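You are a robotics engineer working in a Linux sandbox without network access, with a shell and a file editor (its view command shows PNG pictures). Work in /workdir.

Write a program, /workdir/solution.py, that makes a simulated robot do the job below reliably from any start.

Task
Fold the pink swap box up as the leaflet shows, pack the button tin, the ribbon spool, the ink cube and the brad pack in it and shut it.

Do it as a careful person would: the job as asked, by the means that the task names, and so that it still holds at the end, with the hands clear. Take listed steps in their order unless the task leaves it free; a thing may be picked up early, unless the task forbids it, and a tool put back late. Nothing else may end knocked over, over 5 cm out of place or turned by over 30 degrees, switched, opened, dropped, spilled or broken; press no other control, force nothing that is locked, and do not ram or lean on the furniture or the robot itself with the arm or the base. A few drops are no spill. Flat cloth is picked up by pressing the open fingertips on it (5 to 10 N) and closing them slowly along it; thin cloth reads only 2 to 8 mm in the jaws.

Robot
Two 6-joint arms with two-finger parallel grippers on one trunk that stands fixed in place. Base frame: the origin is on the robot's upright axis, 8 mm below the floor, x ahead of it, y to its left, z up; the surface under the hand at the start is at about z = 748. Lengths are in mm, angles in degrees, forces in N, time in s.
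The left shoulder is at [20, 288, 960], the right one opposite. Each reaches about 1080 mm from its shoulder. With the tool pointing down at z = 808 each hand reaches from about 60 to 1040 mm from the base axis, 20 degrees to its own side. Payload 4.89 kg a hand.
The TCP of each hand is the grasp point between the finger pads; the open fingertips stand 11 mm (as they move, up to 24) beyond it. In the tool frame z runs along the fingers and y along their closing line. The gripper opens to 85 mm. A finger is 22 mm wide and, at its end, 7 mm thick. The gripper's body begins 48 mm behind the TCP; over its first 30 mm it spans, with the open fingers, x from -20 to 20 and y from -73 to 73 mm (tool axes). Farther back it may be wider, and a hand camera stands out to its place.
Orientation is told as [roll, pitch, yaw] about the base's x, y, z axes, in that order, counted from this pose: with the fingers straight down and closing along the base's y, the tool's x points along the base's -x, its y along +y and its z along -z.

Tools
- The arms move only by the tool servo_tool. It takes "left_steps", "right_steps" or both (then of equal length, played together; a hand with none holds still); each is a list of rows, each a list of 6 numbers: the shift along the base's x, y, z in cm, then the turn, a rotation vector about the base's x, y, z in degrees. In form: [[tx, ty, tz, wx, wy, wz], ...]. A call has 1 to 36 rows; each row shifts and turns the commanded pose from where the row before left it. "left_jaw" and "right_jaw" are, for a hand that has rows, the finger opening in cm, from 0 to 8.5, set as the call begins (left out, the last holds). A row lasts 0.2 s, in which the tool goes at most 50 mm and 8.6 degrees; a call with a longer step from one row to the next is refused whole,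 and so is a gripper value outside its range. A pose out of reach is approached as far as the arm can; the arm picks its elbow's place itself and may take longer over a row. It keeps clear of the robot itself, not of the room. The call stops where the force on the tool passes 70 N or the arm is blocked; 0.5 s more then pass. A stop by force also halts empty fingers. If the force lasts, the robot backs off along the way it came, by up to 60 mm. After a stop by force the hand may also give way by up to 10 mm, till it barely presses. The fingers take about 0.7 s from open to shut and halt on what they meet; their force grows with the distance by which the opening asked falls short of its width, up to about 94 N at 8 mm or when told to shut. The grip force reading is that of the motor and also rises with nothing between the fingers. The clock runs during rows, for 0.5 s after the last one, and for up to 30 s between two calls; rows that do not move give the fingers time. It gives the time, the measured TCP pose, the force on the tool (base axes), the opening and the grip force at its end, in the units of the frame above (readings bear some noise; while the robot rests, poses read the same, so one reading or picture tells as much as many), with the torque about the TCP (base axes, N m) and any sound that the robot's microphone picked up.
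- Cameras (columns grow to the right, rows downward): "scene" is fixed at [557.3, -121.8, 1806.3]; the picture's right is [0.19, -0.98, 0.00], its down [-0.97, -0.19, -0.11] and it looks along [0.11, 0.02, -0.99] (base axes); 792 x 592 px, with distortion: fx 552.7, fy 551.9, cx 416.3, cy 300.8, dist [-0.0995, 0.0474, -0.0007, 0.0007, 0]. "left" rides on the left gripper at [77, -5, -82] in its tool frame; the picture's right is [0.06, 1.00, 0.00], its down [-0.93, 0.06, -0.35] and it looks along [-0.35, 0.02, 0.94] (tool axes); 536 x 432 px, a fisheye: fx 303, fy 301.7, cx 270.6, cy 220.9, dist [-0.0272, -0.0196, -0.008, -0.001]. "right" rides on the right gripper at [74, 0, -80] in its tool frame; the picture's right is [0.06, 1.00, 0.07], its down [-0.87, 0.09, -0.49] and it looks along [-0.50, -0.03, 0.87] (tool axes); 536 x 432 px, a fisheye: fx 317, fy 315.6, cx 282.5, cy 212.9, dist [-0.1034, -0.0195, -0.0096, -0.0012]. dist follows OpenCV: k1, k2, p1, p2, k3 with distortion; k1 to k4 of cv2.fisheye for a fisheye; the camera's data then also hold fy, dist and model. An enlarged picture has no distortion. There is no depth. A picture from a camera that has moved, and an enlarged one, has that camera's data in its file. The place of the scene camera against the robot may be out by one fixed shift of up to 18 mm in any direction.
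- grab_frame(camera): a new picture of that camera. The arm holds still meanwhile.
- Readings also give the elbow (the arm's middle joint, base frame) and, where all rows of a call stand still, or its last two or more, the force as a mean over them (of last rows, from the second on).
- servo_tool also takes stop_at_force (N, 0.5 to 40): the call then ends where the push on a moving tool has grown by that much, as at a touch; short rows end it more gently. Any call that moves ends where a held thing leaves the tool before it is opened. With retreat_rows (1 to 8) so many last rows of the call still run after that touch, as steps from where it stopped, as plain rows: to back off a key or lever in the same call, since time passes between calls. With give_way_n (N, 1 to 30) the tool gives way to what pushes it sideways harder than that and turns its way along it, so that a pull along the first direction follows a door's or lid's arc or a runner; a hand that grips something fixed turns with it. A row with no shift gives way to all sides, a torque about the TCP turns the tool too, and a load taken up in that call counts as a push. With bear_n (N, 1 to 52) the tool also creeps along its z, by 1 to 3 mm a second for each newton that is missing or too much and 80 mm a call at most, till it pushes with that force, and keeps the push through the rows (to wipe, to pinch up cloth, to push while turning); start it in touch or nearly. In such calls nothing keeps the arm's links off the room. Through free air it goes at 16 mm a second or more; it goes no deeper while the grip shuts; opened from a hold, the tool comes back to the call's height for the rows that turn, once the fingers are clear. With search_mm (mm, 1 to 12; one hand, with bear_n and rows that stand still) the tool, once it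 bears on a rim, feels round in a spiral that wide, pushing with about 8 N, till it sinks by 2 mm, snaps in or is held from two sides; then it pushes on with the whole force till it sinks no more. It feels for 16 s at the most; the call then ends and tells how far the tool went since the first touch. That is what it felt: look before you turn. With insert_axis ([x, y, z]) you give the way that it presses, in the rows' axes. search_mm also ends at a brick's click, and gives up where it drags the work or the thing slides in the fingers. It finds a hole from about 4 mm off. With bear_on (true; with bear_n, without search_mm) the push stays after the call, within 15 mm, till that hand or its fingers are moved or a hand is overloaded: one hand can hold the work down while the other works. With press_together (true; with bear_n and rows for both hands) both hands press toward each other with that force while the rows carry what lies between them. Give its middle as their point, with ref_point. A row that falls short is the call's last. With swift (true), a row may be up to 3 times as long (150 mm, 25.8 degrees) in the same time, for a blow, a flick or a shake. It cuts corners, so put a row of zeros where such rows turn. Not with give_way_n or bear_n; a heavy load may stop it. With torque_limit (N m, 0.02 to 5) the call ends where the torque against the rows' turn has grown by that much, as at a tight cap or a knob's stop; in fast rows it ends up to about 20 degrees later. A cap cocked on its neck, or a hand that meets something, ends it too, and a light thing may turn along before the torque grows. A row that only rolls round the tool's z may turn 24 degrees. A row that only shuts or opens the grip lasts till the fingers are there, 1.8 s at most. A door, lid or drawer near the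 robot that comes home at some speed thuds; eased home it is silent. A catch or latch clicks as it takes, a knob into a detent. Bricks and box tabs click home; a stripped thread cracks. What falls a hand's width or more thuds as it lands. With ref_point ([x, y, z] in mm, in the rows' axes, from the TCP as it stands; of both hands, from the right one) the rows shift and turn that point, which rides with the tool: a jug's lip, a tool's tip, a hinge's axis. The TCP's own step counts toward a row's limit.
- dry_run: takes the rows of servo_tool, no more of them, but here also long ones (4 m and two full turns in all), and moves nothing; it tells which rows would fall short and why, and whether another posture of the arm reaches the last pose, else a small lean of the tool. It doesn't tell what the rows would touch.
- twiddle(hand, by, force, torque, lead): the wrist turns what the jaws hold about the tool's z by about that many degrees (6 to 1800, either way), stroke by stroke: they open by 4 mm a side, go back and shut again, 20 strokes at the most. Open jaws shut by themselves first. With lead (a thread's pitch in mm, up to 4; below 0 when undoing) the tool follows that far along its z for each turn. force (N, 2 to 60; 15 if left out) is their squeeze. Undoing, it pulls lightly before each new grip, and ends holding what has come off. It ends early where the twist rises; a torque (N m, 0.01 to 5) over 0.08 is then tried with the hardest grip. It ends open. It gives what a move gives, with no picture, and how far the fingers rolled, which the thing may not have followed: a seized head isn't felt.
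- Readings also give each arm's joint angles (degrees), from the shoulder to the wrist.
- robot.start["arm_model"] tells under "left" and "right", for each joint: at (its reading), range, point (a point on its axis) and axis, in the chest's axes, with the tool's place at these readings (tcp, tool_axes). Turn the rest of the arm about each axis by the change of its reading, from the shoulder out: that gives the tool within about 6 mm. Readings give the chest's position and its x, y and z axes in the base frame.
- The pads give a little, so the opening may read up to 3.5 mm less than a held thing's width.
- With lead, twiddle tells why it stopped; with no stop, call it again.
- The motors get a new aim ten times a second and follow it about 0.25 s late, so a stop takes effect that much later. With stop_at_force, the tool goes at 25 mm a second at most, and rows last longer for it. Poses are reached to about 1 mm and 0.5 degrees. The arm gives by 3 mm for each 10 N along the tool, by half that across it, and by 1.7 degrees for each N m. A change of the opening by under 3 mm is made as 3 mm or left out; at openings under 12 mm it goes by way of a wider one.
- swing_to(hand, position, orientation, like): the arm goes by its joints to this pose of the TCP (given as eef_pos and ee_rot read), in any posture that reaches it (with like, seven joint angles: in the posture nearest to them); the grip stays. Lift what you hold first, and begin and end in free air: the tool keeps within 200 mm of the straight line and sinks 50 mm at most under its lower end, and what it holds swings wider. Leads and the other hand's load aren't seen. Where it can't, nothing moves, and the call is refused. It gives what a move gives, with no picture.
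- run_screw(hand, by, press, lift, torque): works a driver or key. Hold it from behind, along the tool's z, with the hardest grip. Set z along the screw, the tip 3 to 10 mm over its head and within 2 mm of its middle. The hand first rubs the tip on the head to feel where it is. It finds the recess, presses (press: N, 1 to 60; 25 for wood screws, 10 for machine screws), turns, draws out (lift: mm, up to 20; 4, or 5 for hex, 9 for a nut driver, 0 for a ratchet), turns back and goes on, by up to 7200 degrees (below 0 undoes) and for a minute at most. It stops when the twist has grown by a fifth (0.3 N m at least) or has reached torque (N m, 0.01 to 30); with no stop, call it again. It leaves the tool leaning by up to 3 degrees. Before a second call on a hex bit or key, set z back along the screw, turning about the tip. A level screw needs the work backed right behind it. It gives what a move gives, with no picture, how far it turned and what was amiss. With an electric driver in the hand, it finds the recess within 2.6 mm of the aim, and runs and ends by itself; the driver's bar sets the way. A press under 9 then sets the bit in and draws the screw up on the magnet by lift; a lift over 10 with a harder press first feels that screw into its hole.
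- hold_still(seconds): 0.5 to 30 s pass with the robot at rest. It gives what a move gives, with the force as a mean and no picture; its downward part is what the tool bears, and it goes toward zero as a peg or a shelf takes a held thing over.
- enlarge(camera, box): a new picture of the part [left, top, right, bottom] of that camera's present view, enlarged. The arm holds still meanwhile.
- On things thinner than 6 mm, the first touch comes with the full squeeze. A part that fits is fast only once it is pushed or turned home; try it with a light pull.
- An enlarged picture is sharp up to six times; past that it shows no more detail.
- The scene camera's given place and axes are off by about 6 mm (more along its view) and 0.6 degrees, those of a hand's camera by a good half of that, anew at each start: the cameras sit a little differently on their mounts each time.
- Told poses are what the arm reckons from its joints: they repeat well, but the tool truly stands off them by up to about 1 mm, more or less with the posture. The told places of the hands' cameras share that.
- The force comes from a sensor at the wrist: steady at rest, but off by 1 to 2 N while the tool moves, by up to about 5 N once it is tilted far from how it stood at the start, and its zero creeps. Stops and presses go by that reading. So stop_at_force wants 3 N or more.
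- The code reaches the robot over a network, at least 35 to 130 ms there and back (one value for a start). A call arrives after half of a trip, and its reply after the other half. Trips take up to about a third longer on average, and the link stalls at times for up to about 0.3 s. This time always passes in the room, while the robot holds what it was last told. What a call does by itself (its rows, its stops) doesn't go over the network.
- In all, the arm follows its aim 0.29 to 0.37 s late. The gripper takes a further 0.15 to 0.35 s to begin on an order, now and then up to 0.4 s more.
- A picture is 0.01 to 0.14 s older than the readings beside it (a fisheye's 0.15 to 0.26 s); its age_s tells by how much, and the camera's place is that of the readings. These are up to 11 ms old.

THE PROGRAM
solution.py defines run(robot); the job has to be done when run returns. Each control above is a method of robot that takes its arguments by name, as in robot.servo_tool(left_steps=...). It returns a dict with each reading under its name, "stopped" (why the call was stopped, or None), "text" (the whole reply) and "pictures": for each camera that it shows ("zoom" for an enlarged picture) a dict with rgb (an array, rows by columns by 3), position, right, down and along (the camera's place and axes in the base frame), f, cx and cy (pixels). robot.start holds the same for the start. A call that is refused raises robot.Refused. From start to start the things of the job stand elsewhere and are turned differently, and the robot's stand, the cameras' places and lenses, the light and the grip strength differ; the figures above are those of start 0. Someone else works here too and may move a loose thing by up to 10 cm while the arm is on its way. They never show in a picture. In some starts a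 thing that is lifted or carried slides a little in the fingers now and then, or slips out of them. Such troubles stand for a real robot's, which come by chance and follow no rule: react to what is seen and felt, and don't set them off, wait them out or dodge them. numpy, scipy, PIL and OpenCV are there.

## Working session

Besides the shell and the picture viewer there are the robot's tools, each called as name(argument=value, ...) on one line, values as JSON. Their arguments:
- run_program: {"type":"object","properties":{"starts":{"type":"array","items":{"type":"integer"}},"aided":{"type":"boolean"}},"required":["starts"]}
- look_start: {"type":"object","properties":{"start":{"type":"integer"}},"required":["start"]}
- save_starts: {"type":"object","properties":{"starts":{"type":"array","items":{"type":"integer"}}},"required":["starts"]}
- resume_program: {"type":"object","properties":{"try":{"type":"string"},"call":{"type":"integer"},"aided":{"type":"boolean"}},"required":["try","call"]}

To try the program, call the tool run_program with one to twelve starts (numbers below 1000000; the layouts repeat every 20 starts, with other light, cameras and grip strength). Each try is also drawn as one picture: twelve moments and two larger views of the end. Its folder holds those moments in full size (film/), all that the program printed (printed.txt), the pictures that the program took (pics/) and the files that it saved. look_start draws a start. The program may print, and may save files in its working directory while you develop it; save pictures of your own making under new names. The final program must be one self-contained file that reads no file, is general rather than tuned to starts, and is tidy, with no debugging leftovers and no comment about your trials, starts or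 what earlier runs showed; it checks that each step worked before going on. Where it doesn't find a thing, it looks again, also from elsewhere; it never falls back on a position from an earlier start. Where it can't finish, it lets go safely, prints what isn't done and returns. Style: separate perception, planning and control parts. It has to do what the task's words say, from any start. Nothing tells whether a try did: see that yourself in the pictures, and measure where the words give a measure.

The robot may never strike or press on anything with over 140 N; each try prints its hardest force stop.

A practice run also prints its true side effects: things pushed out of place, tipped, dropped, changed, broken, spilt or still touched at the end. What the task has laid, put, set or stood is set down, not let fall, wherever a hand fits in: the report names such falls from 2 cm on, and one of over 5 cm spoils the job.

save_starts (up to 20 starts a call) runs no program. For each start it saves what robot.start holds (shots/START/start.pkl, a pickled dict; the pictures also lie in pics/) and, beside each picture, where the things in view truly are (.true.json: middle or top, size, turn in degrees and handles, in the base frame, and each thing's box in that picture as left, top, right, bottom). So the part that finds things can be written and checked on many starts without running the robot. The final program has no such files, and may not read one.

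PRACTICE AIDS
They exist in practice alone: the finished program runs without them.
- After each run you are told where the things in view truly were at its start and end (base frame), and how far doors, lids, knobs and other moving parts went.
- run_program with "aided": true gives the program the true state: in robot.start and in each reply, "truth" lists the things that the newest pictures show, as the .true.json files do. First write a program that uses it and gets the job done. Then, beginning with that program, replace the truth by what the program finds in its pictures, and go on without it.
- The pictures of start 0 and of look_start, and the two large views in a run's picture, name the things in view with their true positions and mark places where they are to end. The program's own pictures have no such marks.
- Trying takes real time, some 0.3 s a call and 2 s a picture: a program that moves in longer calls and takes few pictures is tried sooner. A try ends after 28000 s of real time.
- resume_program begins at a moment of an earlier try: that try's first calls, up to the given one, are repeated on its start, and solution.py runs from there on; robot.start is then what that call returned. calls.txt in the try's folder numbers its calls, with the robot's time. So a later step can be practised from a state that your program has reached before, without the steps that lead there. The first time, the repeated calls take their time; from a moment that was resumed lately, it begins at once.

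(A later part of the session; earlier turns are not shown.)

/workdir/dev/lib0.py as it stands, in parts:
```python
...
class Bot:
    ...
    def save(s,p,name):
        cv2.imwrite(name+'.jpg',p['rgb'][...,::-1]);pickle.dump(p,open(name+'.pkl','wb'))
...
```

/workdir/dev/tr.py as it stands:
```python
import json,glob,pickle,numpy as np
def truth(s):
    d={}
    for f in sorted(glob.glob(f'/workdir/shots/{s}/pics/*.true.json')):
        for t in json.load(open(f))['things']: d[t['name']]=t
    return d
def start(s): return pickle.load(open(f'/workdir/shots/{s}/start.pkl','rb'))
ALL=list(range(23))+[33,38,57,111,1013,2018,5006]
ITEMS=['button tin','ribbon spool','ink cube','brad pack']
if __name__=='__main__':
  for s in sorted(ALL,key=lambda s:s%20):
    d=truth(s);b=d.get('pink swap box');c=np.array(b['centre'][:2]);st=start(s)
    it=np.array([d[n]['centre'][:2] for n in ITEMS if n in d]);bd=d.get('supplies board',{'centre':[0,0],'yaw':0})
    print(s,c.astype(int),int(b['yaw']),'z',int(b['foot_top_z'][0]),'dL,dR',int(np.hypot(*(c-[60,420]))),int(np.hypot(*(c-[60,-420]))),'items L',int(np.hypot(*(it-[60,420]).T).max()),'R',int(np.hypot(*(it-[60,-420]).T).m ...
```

```bash
cd /workdir && cat src/22_seethings.py src/55_eyes.py
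```

```text
# ======================================================================================
# Perception: the supplies, their board and the leaflet
# ======================================================================================
# A tint is a chroma less that of the card in the same camera, which cancels the colour cast.
# Glossy tops look paler where they mirror the light, so some kinds have two tints.

Kind = namedtuple("Kind", "tints cover round width length")
Item = namedtuple("Item", "name place yaw")
ITEM_HEIGHT, BOARD = 19.5, 6.0
STAND_FRONT = 180.0
SUPPLIES = {
    "button tin": Kind([(-0.27, -0.14)], 0.65, True, 46.0, 46.0),
    "ribbon spool": Kind([(0.50, -0.25), (0.36, 0.02)], 0.25, True, 42.0, 42.0),
    "ink cube": Kind([(0.14, 0.62), (-0.08, 0.32)], 0.5, False, 34.5, 34.5),
    "brad pack": Kind([(-0.80, -0.45), (-0.62, -0.32)], 0.5, False, 34.0, 52.0),
}
OTHER_TINTS = (0.0, 0.0), (-0.14, -0.27), (-0.15, -0.45), (0.05, -0.35)


def colour_masks(tints):
    """For each supply, where its tint is the nearest of all known ones."""
    def distance(known):
        return ((tints[..., None, :] - np.array(known, np.float32)) ** 2).sum(axis=-1).min(axis=-1)

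    groups = [kind.tints for kind in SUPPLIES.values()] + [OTHER_TINTS]
    nearest = np.argmin([distance(known) for known in groups], axis=0)
    return {name: nearest == index for index, name in enumerate(SUPPLIES)}


def roundness(rgb, diameter, cell):
    """How well edges on all sides of each cell make up a circle of about this size."""
    dx, dy = np.gradient(blur(np.log(rgb + 6), 1.0 / cell), cell, axis=(0, 1))
    power = (dx * dx + dy * dy).sum(axis=-1) + 0.04 ** 2
    straight, skew = (dx * dx - dy * dy).sum(axis=-1) / power, (2 * dx * dy).sum(axis=-1) / power
    x, y, _ = np.moveaxis(level_grid(np.zeros(3), 30, cell), -1, 0)
    bearing, best = atan2(y, x), 0.0
    for radius in diameter * np.array([0.37, 0.41, 0.45, 0.49, 0.53]):
        arcs = [np.exp(-0.5 * ((np.hypot(x, y) - radius) / 1.1) ** 2) * (cos(bearing - middle) > 0.8)
                for middle in range(0, 360, 45)]
        parts = np.array([correlate(straight, arc * cos(2 * bearing) / arc.sum())
                          + correlate(skew, arc * sin(2 * bearing) / arc.sum()) for arc in arcs])
        best = np.maximum(best, parts.mean(axis=0) - parts.std(axis=0))
    return best


def find_item(view, name, centre, half):
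    """Look for a supply whose foot is about level with the centre; None if it isn't seen."""
    kind, cell = SUPPLIES[name], 1.0 if half < 200 else 1.5
    rise = ITEM_HEIGHT * Z * (1.0 if kind.round else 0.5)
    grid = level_grid(centre + rise, half + 30, cell)
    coloured = colour_masks(blur(view.sample(view.chroma, grid), 1.0) - view.pink)[name]
    seen = view.shows(grid) & (grid[..., 0] > STAND_FRONT)
    seen = ndimage.minimum_filter(seen, int(kind.length / cell), mode="constant")
    share = ndimage.uniform_filter(coloured.astype(np.float32), int(0.75 * kind.width / cell)) * seen
    if kind.round:
        score = roundness(view.sample(view.rgb, grid), kind.width, cell) * (share > kind.cover)
        return Item(name, grid[peak(score)] - rise, 0.0) if score.max() > 0.3 else None
    if share.max() < kind.cover:
        return None
    patch = ndimage.binary_opening(coloured, iterations=2)
    patch &= np.linalg.norm(grid - grid[peak(share)], axis=-1) < 0.9 * kind.length
    middle, (length, width), yaw = cv2.minAreaRect(grid[patch][:, :2].astype(np.float32))
    return Item(name, np.array([*middle, centre[2]]), yaw + 90 * (width > length))


def item_points(item):
    """Points round a supply's top edge."""
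    kind = SUPPLIES[item.name]
    square = along_outline([(1, 1, 0), (-1, 1, 0), (-1, -1, 0), (1, -1, 0)], 0.3)
    rim = (circle(1.0) if kind.round else square) * (kind.length / 2, kind.width / 2, 0)
    return carry(shift(*item.place) @ turn(Z, item.yaw), rim + ITEM_HEIGHT * Z)


def hull(points):
    """The convex outline of points on the table, anticlockwise."""
    return cv2.convexHull(np.ascontiguousarray(points[:, :2], np.float32))[:, 0].astype(float)


def ground_under(view, box, spots, reach=65.0):
    """The outline of the plain surface on which some spots are seen."""
    grid = level_grid((*spots.mean(axis=0)[:2], box.place[2]), 330, 3.0)
    around = carry(box.pose, circle(1.0) * (220, 320, 0) + 70 * Y)
    wood = np.median(view.sample(view.rgb, around)[view.shows(around)], axis=0)
    rgb, seen, away = blur(view.sample(view.rgb, grid), 1.0), view.shows(grid), outside(hull(spots), grid)
    looks = np.dstack([chroma(rgb), 0.15 * np.log(rgb[..., 1] + 6)])
    near = looks[seen & (away < 8)]
    if len(near) < 50:
        return hull(spots)
    ground = np.median(near[near[:, 2] > np.median(near[:, 2])], axis=0)
    table = np.append(chroma(wood), 0.15 * np.log(wood[1] + 6))
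    like = np.linalg.norm(looks - ground, axis=-1) < 0.8 * np.linalg.norm(looks - table, axis=-1)
    like = ndimage.binary_closing(like & seen & (away < reach), iterations=2)
    parts = ndimage.label(ndimage.binary_opening(like, iterations=3) | (away < 8))[0]
    return hull(grid[parts == parts[peak(-away)]])


def drawings(view, box, level):
    """The pink patches that have pale paper all round them, each as points on the table's plane."""
    grid = level_grid(box.place[:3], 660, 3.0)
    card = cKDTree(view.cast(box.points(), box.place[2]))
    pinkness = view.sample(view.pinkness, grid) * view.shows(grid)
    light = view.sample(view.rgb, grid)[..., 1]
    parts = ndimage.label(ndimage.binary_opening(ndimage.binary_closing(pinkness > level)))[0]
    areas = np.bincount(parts.ravel())
    for label in np.flatnonzero((areas > 140) & (areas < 1660)):
        patch = parts == label
        ring = ndimage.binary_dilation(patch, iterations=5) & ~ndimage.binary_dilation(patch, iterations=2)
        paler = np.median(light[ring]) > 1.25 * np.median(light[patch])
        if paler and np.median(pinkness[ring]) < 0.38 and card.query(grid[patch].mean(axis=0))[0] > 20:
            yield grid[patch]


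def find_leaflet(view, box):
    """The outline of the leaflet's lower part, found by its flock of drawings; None if it isn't seen."""
    for level in (0.7, 0.45):
        patches = list(drawings(view, box, level))
        middles = np.reshape([patch.mean(axis=0) for patch in patches], (-1, 3))
        linked = np.linalg.matrix_power(np.linalg.norm(middles - middles[:, None], axis=-1) < 175, 6)
        flocks = [np.vstack(list(itertools.compress(patches, row))) for row in linked]
        flock = max(flocks, key=len, default=[])
        if len(flock) > 850:
            return ground_under(view, box, flock)
    return None


def find_board(view, box, items):
    spots = np.vstack([item_points(item) for item in items])
    middle = np.mean([item.place for item in items], axis=0)
    return hull(np.vstack([ground_under(view, box, spots), (middle + circle(90.0))[:, :2]]))


def find_table(view, box, outlines):
    """The outline of the table between the things on it; the flat box may overhang its edge."""
    grid = level_grid(box.place[:3], 600, 4.0)
    depth = -outside(hull(np.vstack([*outlines, box.points()[:, :2]])), grid)
    sure = depth > 48
    slope = np.gradient(np.log(blur(view.sample(view.rgb, grid), 2.0) + 6), axis=(0, 1))
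    plain = (np.hypot(*slope).max(axis=-1) < 0.02) & (view.sample(view.pinkness, grid) < 0.6)
    parts = ndimage.label(ndimage.binary_opening(plain & view.shows(grid), iterations=3))[0]
    top = np.isin(parts, np.flatnonzero(np.bincount(parts[sure])[1:] > 60) + 1)
    return hull(grid[(depth > 0) & (outside(hull(grid[top | sure]), grid) < 8)])


class Eyes:
    """Takes pictures, and keeps what has been learnt of each camera's mount and colour cast."""

    def __init__(self, rig):
        self.rig, pictures = rig, rig.now["pictures"]
        self.mounts = {camera: np.zeros(6) for camera in pictures}
        self.colours = {camera: np.array([(0.3, 0.05), (0.0, -0.2)], np.float32) for camera in pictures}
        self.first = {camera: self.view(camera, picture) for camera, picture in pictures.items()}
        self.first_poses = {hand: rig.pose(hand) for hand in HANDS}

    def view(self, camera, picture):
        view = View(camera, picture, self.rig.balls(), self.mounts)
        view.tell_pink(*self.colours[camera])
        return view

    def grab(self, camera, points=None):
        """A new picture, enlarged round the points if any are given and they are in sight."""
        if points is not None:
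            first = self.first[camera]
            if camera in HANDS:
                points = carry(self.first_poses[camera] @ inverse(self.rig.pose(camera)), points)
            pixels = np.clip(first.project(points), 0, first.clear.shape[::-1]).astype(int)
            if np.ptp(pixels, axis=0).min() > 60:
                box = [*pixels.min(axis=0).tolist(), *pixels.max(axis=0).tolist()]
                return self.view(camera, self.rig.robot.enlarge(camera=camera, box=box)["pictures"]["zoom"])
        return self.view(camera, self.rig.robot.grab_frame(camera=camera)["pictures"][camera])

    def learn_colours(self, box, views):
        """Learn how the flat box and the table round it look in each camera."""
        card, grid = box.points(), level_grid(box.place[:3], 400, 15).reshape(-1, 3)
        table = grid[np.abs(outside(hull(card), grid) - 30) < 20]
        for camera, colours in self.colours.items():
            own = [view for view in views if view.camera == camera]
            for index, points in enumerate((card, table)):
                samples = np.vstack([view.sample(view.chroma, points)[view.shows(points)] for view in own])
                if len(samples) > 50:
                    colours[index] = np.median(samples, axis=0)
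            for view in own:
                view.tell_pink(*colours)
```

```bash
cd /workdir && cat src/40_plan.py src/50_rig.py
```

```text
# ======================================================================================
# Planning: which hand does what, and in which posture
# ======================================================================================

Stage = namedtuple("Stage", "score worker route hold")
NO_STAGE = Stage(-np.inf, None, None, None)
AMPLE, CRAMPED = 40.0, -12.0
HOVER = 100.0
ASIDE = 440.0
SIDEWAYS = -45, 0, 45, 135, 180, 225


def flipped(route):
    return {name: leg._replace(poses=[pose @ turn(Z, 180) for pose in leg.poses])
            for name, leg in route.items()}


def corrected(route, correction):
    return {name: leg._replace(poses=[correction @ pose for pose in leg.poses])
            for name, leg in route.items()}


def either_way(routes):
    return [variant for route in routes for variant in (route, flipped(route))]


def hover(hold):
    return behind(above(hold, 15), HOVER)


def poses_of(route):
    return np.array([pose for leg in route.values() for pose in leg.poses])


def swept(box, *passing):
    """Points of the card above the table, as it stands and as it passes through some folds."""
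    return np.vstack([box.folded(folds).raised_points() for folds in ({}, *passing)])


def apart(centres, radii, others, other_radii):
    """For each set of balls (sets x balls x 3), its distance from the other balls."""
    gaps = np.full(len(centres), np.inf)
    for radius in np.unique(other_radii):
        tree = cKDTree(others[..., other_radii == radius, :].reshape(-1, 3))
        near = tree.query(centres, distance_upper_bound=radius + radii.max() + 2 * AMPLE)[0]
        gaps = np.minimum(gaps, (near - radii - radius).reshape(len(centres), -1).min(axis=1))
    return gaps


def comfort(*margins):
    """One score from several margins: mainly the worst, which is below 0 if the plan fails."""
    margins = np.array(np.broadcast_arrays(*margins), float)
    shortfall = np.maximum(2 * AMPLE - margins, 0).mean(axis=0)
    return np.minimum(margins.min(axis=0), AMPLE) - 0.05 * shortfall


def stagger(arms, tracks):
    """The clearance between two moving arms, and by how many rows the right should lag for it."""
    (left, radii), (right, _) = (arms[hand].balls(tracks[hand], 60.0) for hand in HANDS)
    gaps = np.array([apart(right, radii, balls, radii) for balls in left])
    rows = np.arange(-len(right), len(left) + len(right))

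    def clearance(lag):
        passing = gaps[np.clip(rows, 0, len(left) - 1), np.clip(rows - lag, 0, len(right) - 1)]
        return min(passing.min(), 30) - abs(lag) / 10

    return max((clearance(lag), lag) for lag in range(-len(right), len(left) + 1))


class Planner:
    def __init__(self, arms):
        self.arms = arms
        self.leaflet = self.obstacles = self.outlines = self.ground = self.aisle = None

    def furnish(self, box, leaflet, board, ground):
        """Take note of the leaflet, which leans back from its foot, the loaded board and the table.

        There may be a wall beside the table, so the arms should not swing out much beyond these.
        """
        foot, rim = (at_height(along_outline(outline, 12.0), box.place[2]) for outline in (leaflet, board))
        slope = Z + 0.45 * unit(foot.mean(axis=0) * (1, 1, 0))
        self.leaflet = np.vstack([foot + height * slope for height in range(0, 300, 12)])
        self.obstacles = cKDTree(np.vstack([self.leaflet, rim + 15 * Z]))
        self.outlines = [(leaflet, 35.0), (board, 0.0)]
        self.ground = ground
        self.aisle = min(ground[:, 1].min() - 130, -590), max(ground[:, 1].max() + 130, 590)

    def admit_to_board(self):
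        self.obstacles = cKDTree(self.leaflet)

    def park(self, hand, table, aside=210.0):
        """A pose near the trunk, out of the scene camera's way."""
        return shift(400, aside * self.arms[hand].mirror[1], table + 310) @ tilt(15, 180) @ DOWN

    def home(self, hand, place, back=190.0, height=295.0):
        """A pose above everything on the table from which the hand's camera looks at a place."""
        arm = self.arms[hand]
        way = arm.shoulder[:2] - place[:2]
        stand = shift(max(back, np.linalg.norm(way) - 780), -50 * arm.mirror[1], height)
        poses = (shift(*place[:3]) @ turn(Z, atan2(way[1], way[0]) - aside * arm.mirror[1]) @ stand
                 for aside in range(0, 181, 5))
        pose = next(pose for pose in poses if np.linalg.norm(pose[:2, 3] - arm.shoulder[:2]) > 330)
        if abs(pose[1, 3]) > 470 and back > 200:
            return self.home(hand, place, back - 20, height)
        return pose @ tilt(15) @ turn(Z, 180) @ DOWN

    def nearest(self, place):
        return min(HANDS, key=lambda hand: np.linalg.norm(self.arms[hand].shoulder - place[:3]))

    def overhead(self, hand, place, yaw, height=230.0):
        """An upright pose over a place; at yaw 0 the camera is on the shoulder's side."""
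        way = place[:2] - self.arms[hand].shoulder[:2]
        return shift(*place[:3]) @ shift(z=height) @ turn(Z, atan2(way[1], way[0]) + yaw) @ DOWN

    def room(self, centres, radii, table):
        """How far each set of balls keeps from the obstacles, the aisle's sides and the table top."""
        things = self.obstacles.query(centres, distance_upper_bound=200)[0] - radii
        sides = np.minimum(centres[..., 1] - self.aisle[0], self.aisle[1] - centres[..., 1]) - radii
        height = (centres[..., 2] - radii - table)[..., FINGER_BALLS:]
        margins = 2 * things, AMPLE + sides / 2, 4 * height
        return np.min([margin.reshape(len(centres), -1).min(axis=1) for margin in margins], axis=0)

    def judge(self, hand, route, table):
        """A route's margins to the arm's limits and to the room, and the balls that it sweeps."""
        arm, poses = self.arms[hand], poses_of(route)
        parts = [arm.balls(leg.poses, leg.gap) for leg in route.values()]
        centres, radii = np.vstack([centres for centres, _ in parts]), parts[0][1]
        return 2 * arm.ease(poses), self.room(centres[None], radii, table)[0], centres, radii

    def pair(self, box, routes, holds, keep_off, workers=HANDS, sequel=None):
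        """The best way for one hand to run one of the routes while the other takes one of the holds.

        sequel(box, hold) gives a pose that the holding hand must be able to take next.
        """
        best = NO_STAGE
        later = [[sequel(box, hold) for hold in holds]] if sequel else []
        paths = np.stack([hover(holds), (hover(holds) + holds) / 2, holds, *later], axis=1)
        card = cKDTree(keep_off)
        for worker in workers:
            arm = self.arms[OTHER[worker]]
            centres, radii = arm.balls(paths, 0.0)
            ease, room = 2 * arm.ease(paths), self.room(centres, radii, box.place[2])
            to_card = card.query(centres[:, :3, :HAND_BALLS], distance_upper_bound=90)[0]
            free = 3 * (to_card - radii[:HAND_BALLS]).min(axis=(1, 2))
            usable = np.argsort(-comfort(ease, room, free))[:400]
            for route in routes:
                reach, space, track, sizes = self.judge(worker, route, box.place[2])
                if min(reach, space) < best.score:
                    continue
                gaps = apart(centres[usable, 2:], radii, track, sizes)
                gaps = np.minimum(gaps, apart(centres[usable, :2], radii, track[[0, 1, -1]], sizes))
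                scores = comfort(reach, space, ease[usable], room[usable], free[usable], gaps)
                scores -= 20 * (1 + holds[usable, 2, 2])
                if scores.max() > best.score + 2:
                    stage = Stage(scores.max(), worker, route, holds[usable[scores.argmax()]])
                    stage = stage._replace(score=min(stage.score, 10 + self.crossing(box, stage)))
                    best = max(best, stage, key=lambda option: option.score)
        return best

    def crossing(self, box, stage):
        """The clearance between the arms on their ways from their lookouts to a stage and back."""
        clearances = []
        for pose in poses_of(stage.route)[[0, -1]]:
            goals = {stage.worker: pose, OTHER[stage.worker]: hover(stage.hold)}
            tracks = {hand: [self.home(hand, box.place)] for hand in HANDS}
            for hand, track in tracks.items():
                track += self.arms[hand].glide(track[0], goals[hand], 7)
            clearances.append(stagger(self.arms, tracks)[0])
        return min(clearances)

    def beside(self, box, routes, worker, other):
        """The best of the routes for one hand while the other stands at a given pose."""
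        centres, radii = self.arms[OTHER[worker]].balls([other], 0.0)
        stages = []
        for route in routes:
            reach, space, track, sizes = self.judge(worker, route, box.place[2])
            score = comfort(reach, space, apart(centres, radii, track, sizes)[0])
            stages.append(Stage(score, worker, route, None))
        return max(stages, key=lambda stage: stage.score)

    def passage(self, box, hand, goal, other):
        """The margin of a hand's way in to a goal, past the box and the other hand."""
        arm = self.arms[hand]
        centres, radii = arm.balls(arm.glide(self.home(hand, box.place, 330), goal, 12), 30.0)
        card = (cKDTree(box.points()).query(centres)[0] - radii).min()
        return 15 + 2 * min(card, apart(*self.arms[OTHER[hand]].balls([other], 0.0), centres, radii)[0])

    def pinned_stage(self, box, routes, passing):
        """The best way to run one of routes(box) on the pinned box while it passes through some folds."""
        return self.pair(box, either_way(routes(box)), base_holds(box), swept(box, *passing))

    def lock_stage(self, box):
        routes, holds = either_way(front_lock_routes(box)), base_holds(box, SIDEWAYS)
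        keep_off = swept(box, *(dict(zip(FRONT, (90, 90, fold))) for fold in (0, 45)))
        return self.pair(box, routes, holds, keep_off, sequel=tab_press)

    def wing_stage(self, wing, box, hand, pose):
        return self.beside(box, either_way(wing_routes(box, wing)), OTHER[hand], pose)

    def flap_stage(self, box, hand, pose):
        return self.pair(box, list(flap_routes(box, pose)), base_holds(box), box.raised_points(), [hand])

    def shut_stage(self, box):
        return self.pair(box, either_way(shut_routes(box)), wall_holds(box), np.zeros((0, 3)))

    def margins(self, panel, box, hand, pose):
        """The margins for folding a wing or the flap while a hand at this pose holds the lid.

        The box stays as it stands for the flap, so it must suit the packing and the shutting too.
        """
        if panel in WINGS:
            stage = self.wing_stage(panel, box, hand, pose)
            yield stage.score
            yield self.passage(box, OTHER[hand], stage.route["near"].poses[0], pose)
        else:
            rest = lid_raised(box, 40).folded({"flap": 66.0})
            yield self.card_room(rest)
            stage = self.flap_stage(box, hand, pose)
            yield stage.score
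            yield self.passage(box, OTHER[hand], hover(stage.hold), pose)
            yield self.shut_stage(rest).score

    def spin(self, panel, box, hand, pose):
        """The shift and turn of the held box that suit the folding of a panel best, with their score."""
        move, best = self.roomier(box, radius=170.0), (-np.inf, 0)
        for yaw in sorted(range(-300, 301, 15), key=abs):
            leg, cost = spin_leg(box, pose, yaw, move), abs(yaw) / 40
            reach, space, _, _ = self.judge(hand, {"spin": leg}, box.place[2])
            score = min(15 + reach, space, AMPLE)
            if reach <= 0 or score - cost <= best[0]:
                continue
            for margin in self.margins(panel, box.moved(*move[:2], yaw), hand, leg.poses[-1]):
                score = min(score, margin)
                if score - cost <= best[0]:
                    break
            best = max(best, (score - cost, yaw))
        return best[0], move, best[1]

    def lid_stage(self, box):
        """The best way to take hold of the lid, in view of the folds to be made with that grip."""
        keep_off, holds, held = swept(box, UPRIGHT), base_holds(box), balanced(box)
        panels = [wing for wing in WINGS if box.folds[wing] < 45] + ["flap"]
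        stages = [self.pair(box, [route], holds, keep_off, [hand])
                  for route in either_way(lid_routes(box)) for hand in HANDS]
        stages.sort(key=lambda stage: -stage.score)
        easing = held.sheet("lid") @ inverse(lid_raised(box, 90).sheet("lid"))
        best, outlook = stages[0], -np.inf
        for stage in stages:
            if stage.route is None:
                break
            pose = easing @ stage.route["pinch"].poses[0]
            score = min(stage.score, AMPLE / 2)
            for panel in panels:
                if score > outlook:
                    score = min(score, self.spin(panel, held, stage.worker, pose)[0])
            if score > outlook:
                best, outlook = stage, score
        return best

    def card_room(self, box):
        """The margin by which the open box keeps off the leaflet and from over the supplies."""
        points, (board, _) = box.raised_points(), self.outlines[-1]
        return min(2 * (self.obstacles.query(points)[0].min() - 8), outside(board, points).min() - 25)

    def leeway(self, box, moves, zones):
        """The margins by which the slid box stays on the table, and it and its zones off other things."""
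        card = box.points()[::2]
        margins = [(-outside(self.ground, box.place[:3] + moves) - 45) / 2]
        for outline, keep in self.outlines:
            margins.append(2 * (outside(outline, zones + moves[:, None]).min(axis=1) - keep))
            now = min(outside(outline, card).min(), 12.0)
            passing = [outside(outline, card + part * moves[:, None]).min(axis=1)
                       for part in (0.2, 0.4, 0.7, 1.0)]
            margins.append(AMPLE + 10 * np.minimum(np.min(passing, axis=0) - now + 1, 0))
        return margins

    def relief(self, box, plan, score):
        """A short slide of the box after which plan(box) gives a clearly better score, if there is one."""
        moves = np.vstack([circle(radius)[::3] for radius in (30.0, 60.0)])
        leeways = np.min(self.leeway(box, moves, carry(box.pose, circle(110.0))), axis=0)
        best, bar = np.zeros(3), score + 6
        for move, leeway in zip(moves, leeways):
            if leeway > max(bar, 10):
                merit = min(plan(box.moved(*move[:2])).score, leeway)
                if merit > bar:
                    best, bar = move, merit + 2
        return best

    def roomier(self, box, edges=(), choices=(), radius=125.0):
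        """The shift of the box that leaves room round it and at some panels' edges.

        It also brings one route out of each of the choices within a hand's reach.
        """
        moves = level_grid(np.zeros(3), 210, 15).reshape(-1, 3)
        moves = moves[(outside(self.ground, box.place[:3] + moves) < -60) | ~moves.any(axis=1)]
        zones = np.vstack([carry(box.hinge(name), circle(1.0) * (25, 50, 0) + (PANELS[name].length + 8) * X)
                           for name in edges] + [carry(box.pose, circle(radius))])
        margins, strain = self.leeway(box, moves, zones), 0.0
        for arm in self.arms.values():
            far = np.linalg.norm((box.place[:3] + moves - arm.shoulder)[:, :2], axis=1)
            near = np.linalg.norm((zones + moves[:, None] - arm.shoulder)[..., :2], axis=-1).min(axis=1)
            strain += np.maximum(far - 780, 0) + np.maximum(390 - near, 0)
        shifts = np.array([shift(*move) for move in moves])[:, None]
        for routes in choices:
            margins.append(np.max([1.5 * arm.ease(shifts @ poses_of(route))
                                   for route in either_way(routes) for arm in self.arms.values()], axis=0))
        effort = np.linalg.norm(moves, axis=1) / 8 + 4 * moves.any(axis=1)
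        return moves[np.argmax(comfort(*margins) - strain / 3 - effort)]

    def fetch(self, box, item, others):
        """The best way to carry a supply into the box, low over whatever lies between."""
        things = np.vstack([box.raised_points()] + [item_points(other) for other in others])
        near, plan = cKDTree(things), cKDTree(things[:, :2])
        width, best = SUPPLIES[item.name].width, NO_STAGE
        fingers = [(x, side * (width / 2 + y), 12) for x in (-8, 0, 8) for y in (10, 15) for side in (-1, 1)]
        for (take, put), hand in itertools.product(grips(box, item), HANDS):
            cost = 150 * (1 + take[2, 2]) + 6 * (hand != self.nearest(item.place))
            if AMPLE - cost <= best.score or self.arms[hand].ease([[take], [put]]).min() < 0:
                continue
            way = [take] + self.arms[hand].glide(take, put, int(np.linalg.norm((put - take)[:3, 3]) / 25) + 3)
            under = plan.query_ball_point([pose[:2, 3] for pose in way], 80.0)
            way = [above(pose, (things[k, 2] - item.place[2]).max(initial=10) + 10 + take[2, 3] - pose[2, 3])
                   for pose, k in zip(way, under)]
            high = shift(*(50 * unit(self.arms[hand].shoulder - take[:3, 3]) + 80 * Z))
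            route = {"near": Leg([high @ behind(take, HOVER), behind(take, HOVER)], OPEN),
                     "take": Leg([behind(take, 30), take], width + 18),
                     "carry": Leg(way, width),
                     "put": Leg([put], width),
                     "leave": Leg([behind(put, HOVER), high @ behind(put, HOVER)], OPEN)}
            reach, space, track, sizes = self.judge(hand, route, box.place[2])
            body = 3 * (near.query(track, distance_upper_bound=120)[0] - sizes)[:, FINGER_BALLS:].min()
            gap = 4 * (near.query(carry(take, fingers))[0].min() - 5)
            parked = self.arms[OTHER[hand]].balls([self.park(OTHER[hand], box.place[2], ASIDE)], OPEN)
            cost += np.linalg.norm(difference(take, put)[1]) / 40
            score = comfort(reach, space, body, gap, apart(*parked, track, sizes)[0]) - cost
            if score > best.score:
                best = Stage(score, hand, route, None)
        return best


# ======================================================================================
# Control: the robot
# ======================================================================================

class Rig:
    """Moves the hands through poses and keeps the newest readings."""

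    ROWS = 36
    GIVE = 0.4
    CLEAR = 280.0

    def __init__(self, robot):
        self.robot, self.now, self.heard = robot, robot.start, ""
        self.arms = {hand: Arm(hand, robot.start) for hand in HANDS}
        self.aims = {hand: self.pose(hand) for hand in HANDS}

    def pose(self, hand):
        pose = shift(*self.now[hand + "_eef_pos"])
        pose[:3, :3] = Rotation.from_euler("xyz", self.now[hand + "_ee_rot"], degrees=True).as_matrix()
        return pose @ DOWN

    def force(self, hand):
        return np.array(self.now[hand + "_ft_force"], float)

    def gap(self, hand):
        return float(self.now[hand + "_opening"])

    def balls(self):
        parts = [self.arms[hand].balls(self.pose(hand), self.gap(hand)) for hand in HANDS]
        return np.vstack([centres for centres, _ in parts]), np.hstack([radii for _, radii in parts])

    def note(self, reply):
        self.now = reply
        self.heard += "".join(line for line in reply["text"].splitlines() if "heard" in line)

    def wait(self, seconds):
        self.note(self.robot.hold_still(seconds=seconds))

    def play(self, tracks, jaws=None, **options):
        """Run one row for each pose."""
        jaws = {hand + "_jaw": gap / 10 for hand, gap in (jaws or {}).items()}
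        count = max(map(len, tracks.values()))
        tracks = {hand: track + track[-1:] * (count - len(track)) for hand, track in tracks.items()}
        done = 0
        while done < count:
            part = {hand: [self.aims[hand]] + track[done:done + self.ROWS]
                    for hand, track in tracks.items()}
            rows = {hand + "_steps": [[*(move / 10).tolist(), *spin.tolist()]
                                      for move, spin in map(difference, poses, poses[1:])]
                    for hand, poses in part.items()}
            self.note(self.robot.servo_tool(**rows, **jaws, **options))
            stopped, short = self.now["stopped"], "out of reach" in self.now["text"]
            if stopped or short:
                return self.recover(stopped, {hand: track[done:] for hand, track in tracks.items()})
            self.aims.update({hand: poses[-1] for hand, poses in part.items()})
            done += self.ROWS

    def recover(self, stopped, tracks):
        """A call also ends when a panel slips off the fingers; then the rest of it is still run."""
        rest = {hand: [self.aims[hand]] for hand in HANDS}
        for hand in HANDS:
            load = self.force(hand) * (np.linalg.norm(self.force(hand)) > 8)
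            self.aims[hand] = shift(*(-self.GIVE * load)) @ self.pose(hand)
        if "left the tool" not in self.now["text"]:
            raise Blocked(stopped) if stopped else OutOfReach("a pose was out of reach")
        row = re.search(r"stopped in row (\d+)", self.now["text"])
        for hand, track in tracks.items():
            rest[hand] = track[min(int(row[1]) if row else self.ROWS, len(track)) - 1:]
        self.move(rest)

    def move(self, paths, jaws=None, stride=45.0, swing=8.0, **options):
        """Lead each hand through its poses, by at most stride mm and swing degrees a row."""
        tracks = {}
        for hand, path in paths.items():
            tracks[hand] = []
            for start, end in zip([self.aims[hand], *path], path):
                move, spin = difference(start, end)
                count = int(max(np.linalg.norm(move) / stride, np.linalg.norm(spin) / swing)) + 1
                for k in np.arange(1, count + 1) / count:
                    pose = turn(spin, k) @ start
                    pose[:3, 3] = start[:3, 3] + k * move
                    tracks[hand].append(pose)
        self.play(tracks, jaws, **options)

    def travel(self, goals, jaws=None, swift=True):
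        """Go through free air, then take the measured poses as the commanded ones."""
        stride, swing = (70.0, 16.0) if swift else (40.0, 7.0)
        tracks = {}
        for hand, goal in goals.items():
            way = [self.aims[hand]] + self.arms[hand].glide(self.aims[hand], goal, 12)
            longest = np.linalg.norm(list(map(difference, way, way[1:])), axis=-1).max(axis=0)
            count = int(12 * (longest / (stride, swing)).max()) + 1
            tracks[hand] = self.arms[hand].glide(self.aims[hand], goal, count) + [goal]
        if len(tracks) == 2:
            _, lag = stagger(self.arms, {hand: [self.aims[hand]] + tracks[hand] for hand in HANDS})
            for hand, delay in zip(HANDS, (-lag, lag)):
                tracks[hand] = [self.aims[hand]] * delay + tracks[hand]
        self.play(tracks, jaws, **({"swift": True} if swift else {}))
        for hand in goals:
            self.aims[hand] = self.pose(hand)

    def jaws(self, hand, gap, rows=2):
        self.play({hand: [self.aims[hand]] * rows}, {hand: gap})

    def feel(self, hand, way, unloaded, push):
        """Inch along a way till the hand pushes about as hard as wanted; gives the shift made."""
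        start = self.aims[hand]
        for _ in range(2):
            missing = push - (unloaded - self.force(hand)) @ way
            if abs(missing) > 1.5:
                self.move({hand: [shift(*(way * np.clip(0.6 * missing, -2, 2))) @ self.aims[hand]] * 2})
        if (unloaded - self.force(hand)) @ way < 1.0:
            self.move({hand: [start]})
        return (self.aims[hand] - start)[:3, 3]

    def follow(self, hand, route, *names):
        """Run the named legs of a route, or all of them."""
        offset = np.zeros(3)
        for leg in (route[name] for name in names or route):
            start, unloaded = self.aims[hand], self.force(hand)
            poses = [shift(*offset) @ pose for pose in leg.poses]
            guard = {"stop_at_force": leg.limit} if leg.limit else {}
            self.move({hand: poses}, {hand: leg.gap}, leg.stride, leg.swing, **guard)
            if leg.push:
                offset += self.feel(hand, unit((poses[-1] - start)[:3, 3]), unloaded, leg.push)
            if leg.dwell:
                self.wait(leg.dwell)

    def loaded(self, pose, force):
        """The aim that pushes straight down at a pose; the arm gives twice as much along the tool."""
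        along = pose[:3, 2]
        return shift(*(-self.GIVE * force * unit(Z + along[2] * along))) @ pose

    def press(self, hand, pose, force):
        """Come down on something and bear on it by the arm's own springiness."""
        unloaded, load = self.force(hand), force
        rising = [self.loaded(pose, push) for push in (5, force / 2, force, force)]
        self.move({hand: [above(pose, 8), above(pose, 3), *rising]}, {hand: 0.0})
        for _ in range(2):
            missing = force - (self.force(hand) - unloaded)[2]
            if missing > 0.2 * force:
                load += 1.2 * min(missing, force / 2)
                self.move({hand: [self.loaded(pose, load)] * 2})
        if not 0.4 * force < (self.force(hand) - unloaded)[2] < force + 25:
            raise Blocked("the holding hand did not meet the card where it was seen")

    def brace(self, hand, force):
        """Shift the load of a hand that bears on something, till it feels this force."""
        for _ in range(2):
            missing = force - self.force(hand)
            if np.linalg.norm(missing) > 3.0:
                self.move({hand: [shift(*(-self.GIVE * missing)) @ self.aims[hand]] * 2})

    def tow(self, hand, way, force):
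        """Follow a way as much higher or lower as keeps up an upward pull; gives its true end."""
        unloaded, lift = self.force(hand), self.GIVE * force
        for pose in way + way[-1:]:
            self.move({hand: [above(pose, lift)] * 2}, stride=8.0)
            lift += self.GIVE * np.clip(force - (unloaded - self.force(hand))[2], -10, force)
        return above(way[-1], lift - self.GIVE * force)

    def relax(self, hand, force):
        """Bear on only lightly."""
        spring = (self.pose(hand) - self.aims[hand])[:3, 3]
        self.move({hand: [self.loaded(shift(*spring) @ self.aims[hand], force)]})

    def lower(self, hand, pose, force):
        """Go slowly toward a pose; tells whether a touch ended the move."""
        try:
            self.play({hand: [pose]}, stop_at_force=force)
        except Blocked:
            return True
        return False

    def holding(self, hand, force=8.0):
        return self.now[hand + "_grasp_force"] > force

    def bite(self, hand, gap):
        """The jaws make no small changes, so they come to a gap from a wider one."""
        self.jaws(hand, self.gap(hand) + 4, 1)
        self.jaws(hand, gap, 3)

    def grip(self, hand, width):
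        """Feel for the thing's true width, then squeeze no harder than is needed; a pack would crush."""
        for gap in np.arange(1.08 * width, 0.85 * width, -0.6):
            self.bite(hand, gap)
            if self.holding(hand, 0.8):
                break
        else:
            raise Blocked("the fingers closed on nothing")
        for gap in self.gap(hand) - np.arange(2.7, 10.0, 1.4):
            self.bite(hand, gap)
            if self.holding(hand, 11.0):
                break
        if not self.holding(hand):
            raise Blocked("the fingers get no hold")

    def retrace(self, hand, way):
        """Go back along the part of a way that the hand has come."""
        reached = np.linalg.norm((np.array(way) - self.aims[hand])[:, :3, 3], axis=1).argmin()
        self.move({hand: way[reached::-1]})

    def set_down(self, hand, pose):
        """Lower what the hand holds till it stands, let go and draw the fingers off it."""
        if not self.holding(hand):
            raise Blocked("the thing slipped out of the fingers")
        self.move({hand: [above(pose, 14)]}, stride=20.0)
        self.lower(hand, above(pose, -5), 4.0)
        self.jaws(hand, self.gap(hand) + 8, 3)
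        self.move({hand: [behind(pose, 20), behind(pose, 65)]})

    def strive(self, hand, poses, gap):
        """Go through some poses as nearly as the arm reaches; a row that falls short ends its call."""
        for pose in poses:
            for _ in range(5):
                with contextlib.suppress(OutOfReach):
                    self.move({hand: [pose]}, {hand: gap}, stride=25.0)
                    break

    def withdraw(self, table, hands=HANDS):
        """Let go of any card, back off and rise; a hand that pins the box down goes last."""
        for hand in sorted(hands, key=lambda hand: self.force(hand)[2]):
            height = self.aims[hand][2, 3] - table
            if height < self.CLEAR:
                gap = OPEN if height > 120 else min(self.gap(hand) + 14, OPEN)
                clear = behind(self.aims[hand], 90)
                with contextlib.suppress(Blocked):
                    self.jaws(hand, gap, 3)
                    self.strive(hand, [clear, above(clear, max(table + self.CLEAR - clear[2, 3], 0))], gap)
```

```bash
cd /workdir && ls runs/117_start442 runs/117_start442/pics | tail -60; tail -n 90 runs/117_start442/calls.txt | cut -c1-200
```

```text
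336_scene.json
336_scene.png
339_right.json
339_right.png
341_right.json
341_right.png
346_zoom.json
346_zoom.png
347_zoom.json
347_zoom.png
348_zoom.json
348_zoom.png
350_scene.json
350_scene.png
353_right.json
353_right.png
355_right.json
355_right.png
360_zoom.json
360_zoom.png
361_zoom.json
361_zoom.png
362_zoom.json
362_zoom.png
364_scene.json
364_scene.png
367_right.json
367_right.png
369_right.json
369_right.png
374_zoom.json
374_zoom.png
375_zoom.json
375_zoom.png
376_zoom.json
376_zoom.png
378_scene.json
378_scene.png
381_right.json
381_right.png
383_right.json
383_right.png
388_zoom.json
388_zoom.png
389_zoom.json
389_zoom.png
390_zoom.json
390_zoom.png
392_scene.json
392_scene.png
395_right.json
395_right.png
397_right.json
397_right.png
402_zoom.json
402_zoom.png
403_zoom.json
403_zoom.png
404_zoom.json
404_zoom.png
272 516.2 s servo_tool
273 518.1 s servo_tool
274 519.3 s servo_tool
275 520.8 s servo_tool
276 522.4 s servo_tool
277 522.5 s enlarge
278 522.6 s enlarge
279 522.7 s enlarge
280 525.7 s servo_tool
281 527.1 s servo_tool
282 527.2 s grab_frame
283 529.3 s servo_tool
284 529.4 s grab_frame
285 531.4 s servo_tool
286 532.8 s servo_tool
287 533.7 s servo_tool
288 535.6 s servo_tool
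289 535.6 s enlarge
290 535.8 s enlarge
291 535.8 s enlarge
292 537.6 s servo_tool
293 537.6 s grab_frame
294 540.2 s servo_tool
295 541.7 s servo_tool
296 541.8 s grab_frame
297 543.8 s servo_tool
298 543.9 s grab_frame
299 545.8 s servo_tool
300 547.3 s servo_tool
301 548.1 s servo_tool
302 549.8 s servo_tool
303 549.9 s enlarge
304 550.0 s enlarge
305 550.1 s enlarge
306 551.8 s servo_tool
307 551.9 s grab_frame
308 554.4 s servo_tool
309 555.9 s servo_tool
310 556.0 s grab_frame
311 558.1 s servo_tool
312 558.2 s grab_frame
313 560.1 s servo_tool
314 561.6 s servo_tool
315 562.4 s servo_tool
316 564.1 s servo_tool
317 564.2 s enlarge
318 564.3 s enlarge
319 564.4 s enlarge
320 566.3 s servo_tool
321 566.3 s grab_frame
322 569.0 s servo_tool
323 570.4 s servo_tool
324 570.5 s grab_frame
325 572.6 s servo_tool
326 572.7 s grab_frame
327 574.7 s servo_tool
328 576.1 s servo_tool
329 577.0 s servo_tool
330 578.9 s servo_tool
331 579.0 s enlarge
332 579.1 s enlarge
333 579.2 s enlarge
334 580.9 s servo_tool
335 581.0 s grab_frame
336 584.5 s servo_tool
337 586.0 s servo_tool
338 586.0 s grab_frame
339 588.2 s servo_tool
340 588.2 s grab_frame
341 590.2 s servo_tool
342 591.7 s servo_tool
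343 592.5 s servo_tool
344 594.2 s servo_tool
345 594.3 s enlarge
346 594.4 s enlarge
347 594.5 s enlarge
348 596.3 s servo_tool
349 596.3 s grab_frame
350 599.1 s servo_tool
351 600.6 s servo_tool
352 600.6 s grab_frame
353 602.8 s servo_tool
354 602.9 s grab_frame
355 604.8 s servo_tool
356 606.3 s servo_tool
357 607.2 s servo_tool
358 608.9 s servo_tool
359 608.9 s enlarge
360 609.0 s enlarge
361 609.1 s enlarge
```

```bash
cd /workdir && wc -l runs/117_start449/calls.txt; tail -n 130 runs/117_start449/calls.txt | cut -c1-160
```

```text
567 runs/117_start449/calls.txt
438 722.1 s servo_tool
439 723.0 s servo_tool
440 723.9 s servo_tool
441 724.8 s servo_tool
442 725.7 s servo_tool
443 726.6 s servo_tool
444 727.5 s servo_tool
445 728.4 s servo_tool
446 729.2 s servo_tool
447 730.2 s servo_tool
448 731.1 s servo_tool
449 732.4 s servo_tool
450 733.9 s servo_tool
451 734.8 s servo_tool
452 737.9 s servo_tool
453 737.9 s enlarge
454 738.0 s enlarge
455 738.1 s enlarge
456 751.7 s servo_tool
457 751.8 s grab_frame
458 751.9 s grab_frame
459 754.2 s servo_tool
460 755.5 s servo_tool
461 757.6 s servo_tool
462 759.5 s servo_tool
463 760.8 s servo_tool
464 762.5 s servo_tool
465 763.8 s servo_tool
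466 765.1 s servo_tool
467 766.4 s servo_tool
468 767.5 s servo_tool
469 772.0 s hold_still
470 773.5 s servo_tool
471 775.0 s servo_tool
472 776.9 s servo_tool
473 777.0 s enlarge
474 777.1 s enlarge
475 779.6 s servo_tool
476 783.1 s servo_tool
477 785.2 s servo_tool
478 786.1 s servo_tool
479 787.0 s servo_tool
480 787.9 s servo_tool
481 788.8 s servo_tool
482 789.7 s servo_tool
483 790.6 s servo_tool
484 791.5 s servo_tool
485 792.4 s servo_tool
486 793.3 s servo_tool
487 794.2 s servo_tool
488 795.9 s servo_tool
489 797.0 s servo_tool
490 798.1 s servo_tool
491 799.2 s servo_tool
492 800.7 s servo_tool
493 802.2 s servo_tool
494 803.5 s servo_tool
495 804.4 s servo_tool
496 805.3 s servo_tool
497 806.2 s servo_tool
498 807.1 s servo_tool
499 808.0 s servo_tool
500 808.9 s servo_tool
501 809.8 s servo_tool
502 810.7 s servo_tool
503 811.6 s servo_tool
504 812.5 s servo_tool
505 813.8 s servo_tool
506 815.3 s servo_tool
507 816.2 s servo_tool
508 819.3 s servo_tool
509 819.3 s enlarge
510 819.4 s enlarge
511 819.5 s enlarge
512 833.0 s servo_tool
513 833.0 s grab_frame
514 833.1 s grab_frame
515 835.5 s servo_tool
516 836.8 s servo_tool
517 838.9 s servo_tool
518 840.8 s servo_tool
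519 842.0 s servo_tool
520 843.7 s servo_tool
521 845.0 s servo_tool
522 846.3 s servo_tool
523 847.6 s servo_tool
524 848.7 s servo_tool
525 853.3 s hold_still
526 854.8 s servo_tool
527 856.3 s servo_tool
528 858.2 s servo_tool
529 858.2 s enlarge
530 858.3 s enlarge
531 860.6 s servo_tool
532 864.2 s servo_tool
533 866.5 s servo_tool
534 867.4 s servo_tool
535 868.2 s servo_tool
536 869.2 s servo_tool
537 870.0 s servo_tool
538 871.0 s servo_tool
539 871.9 s servo_tool
540 872.8 s servo_tool
541 873.7 s servo_tool
542 874.5 s servo_tool
543 875.5 s servo_tool
544 877.2 s servo_tool
545 878.9 s servo_tool
546 880.6 s servo_tool
547 881.7 s servo_tool
548 883.2 s servo_tool
549 884.7 s servo_tool
550 886.0 s servo_tool
551 886.9 s servo_tool
552 887.8 s servo_tool
553 888.7 s servo_tool
554 889.6 s servo_tool
555 890.5 s servo_tool
556 891.4 s servo_tool
557 892.3 s servo_tool
558 893.2 s servo_tool
559 894.1 s servo_tool
560 895.0 s servo_tool
561 896.3 s servo_tool
562 897.8 s servo_tool
563 898.7 s servo_tool
564 902.2 s servo_tool
565 902.3 s enlarge
566 902.4 s enlarge
567 902.4 s enlarge
```

```bash
cd /workdir && python3 - <<'E'
from PIL import Image
d='runs/117_start442/pics/'
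ims=[Image.open(d+n).convert('RGB') for n in ('336_scene.png','339_right.png','341_right.png')]
W=792+536*1
m=Image.new('RGB',(792+536,864))
m.paste(ims[0],(0,0)); m.paste(ims[1],(792,0)); m.paste(ims[2],(792,432))
m.save('dev/m.png')
E
cat dev/v.py; cat dev/off.py | head -60; ls dev
```

```text
exec(open('/workdir/dev/off.py').read())
def draw(v,b,col=(0,255,0),im=None,names=PANELS):
    im=v.picture['rgb'].copy() if im is None else im
    for n in names:
        P=carry(b.sheet(n),np.pad(along_outline(PANELS[n].outline,10),((0,0),(0,1))))
        cv2.polylines(im,[np.clip(v.project(P),-3000,3000).astype(np.int32)],True,col,1)
    return im
def getl(f):
    d=load('/workdir/runs/'+f+'_look.pkl');b=Box(*d['place']).folded(d['folds'])
    t=true_box(list(d['truth'].values()),None,b) if d['truth'] else None
    return d,b,t
def fit(im,w=480,h=390):
    s=min(w/im.shape[1],h/im.shape[0]);im=cv2.resize(im,None,fx=s,fy=s,interpolation=cv2.INTER_AREA);o=np.zeros((h,w,3),'uint8');o[:min(h,im.shape[0]),:min(w,im.shape[1])]=im[:h,:w];return o
import sys,glob,os;sys.path.insert(0,'/workdir/dev')
for f in sorted(glob.glob('/workdir/src/*.py'))+['/workdir/dev/aid.py']: exec(compile(open(f).read(),f,'exec'))
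import tr
class Fake:
    def __init__(s,st): s.start=st
def start_views(n):
    st=tr.start(n);rig=Rig(Fake(st));m={c:np.zeros(6) for c in st['pictures']}
    return [View(c,p,rig.balls(),m) for c,p in st['pictures'].items()],true_box(list(tr.truth(n).values())),rig
def tile(ims,cols,name='/workdir/dev/m.png'):
    ims=[np.clip(i,0,255).astype('uint8') for i in ims];ims=[np.dstack([i]*3) if i.ndim==2 else i for i in ims];ims+=[0*ims[0]]*(-len(ims)%cols)
    cv2.imwrite(name,np.vstack([np.hstack(ims[i:i+cols]) for i in range(0,len(ims),cols)])[...,::-1])
def load(f):
    d=pickle.load(open(f,'rb'));vs=[]
    for v in d['views']:
        w=View(v['camera'],dict(v['picture'],rgb=cv2.imdecode(v['picture']['rgb'],1)),v['balls'],d['mounts']);w.tell_pink(*(v['pink'] if v['pink'].ndim==2 else (v['pink'],v['pink']-PINKWARD/12)));vs.append(w)
    d['views']=vs;return d
def state(f,n):
    S=pickle.load(open('/workdir/runs/'+f+'.pkl','rb'));job=Job(Fake(tr.start(n)));b=job.bench
    b.box=Box(*S['place']).folded(S['folds']);b.leaflet=S['leaflet'];b.items={i[0]:Item(*i) for i in S['items']};b.board=S['outlines'][-1][0]
    job.planner.furnish(b.box,b.leaflet,b.board,S['ground']);return job
aid.py
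blank.png
col.py
ed.py
ev.py
ev2.py
ev3.py
exp.py
lay.py
layouts.png
leaf.png
lib0.py
m.png
main1.py
misses.py
mk_itemset.py
mock.py
mock2.py
mont.py
off.py
ops0.py
ops1.py
plan_view.py
r.png
rect0.py
res.py
scenes.pkl
scenes0.png
scenes12.png
scenes18.png
scenes6.png
scenesB.png
solution_097.py
solution_110.py
solution_115.py
solution_116.py
src_097
src_104
src_110
src_115
src_116
st.py
t1.py
t2.py
t3.py
t97.py
t_all.py
t_along.py
t_items.py
t_items2.py
t_lid.py
t_look.py
t_look2.py
t_scan.py
t_shut.py
t_table.py
t_track.py
t_wing.py
tr.py
v.py
wrap.py
x_hook.py
x_lock.py
x_relock.py
x_shut.py
x_tuck.py
x_wing.py
x_wing2.py
```

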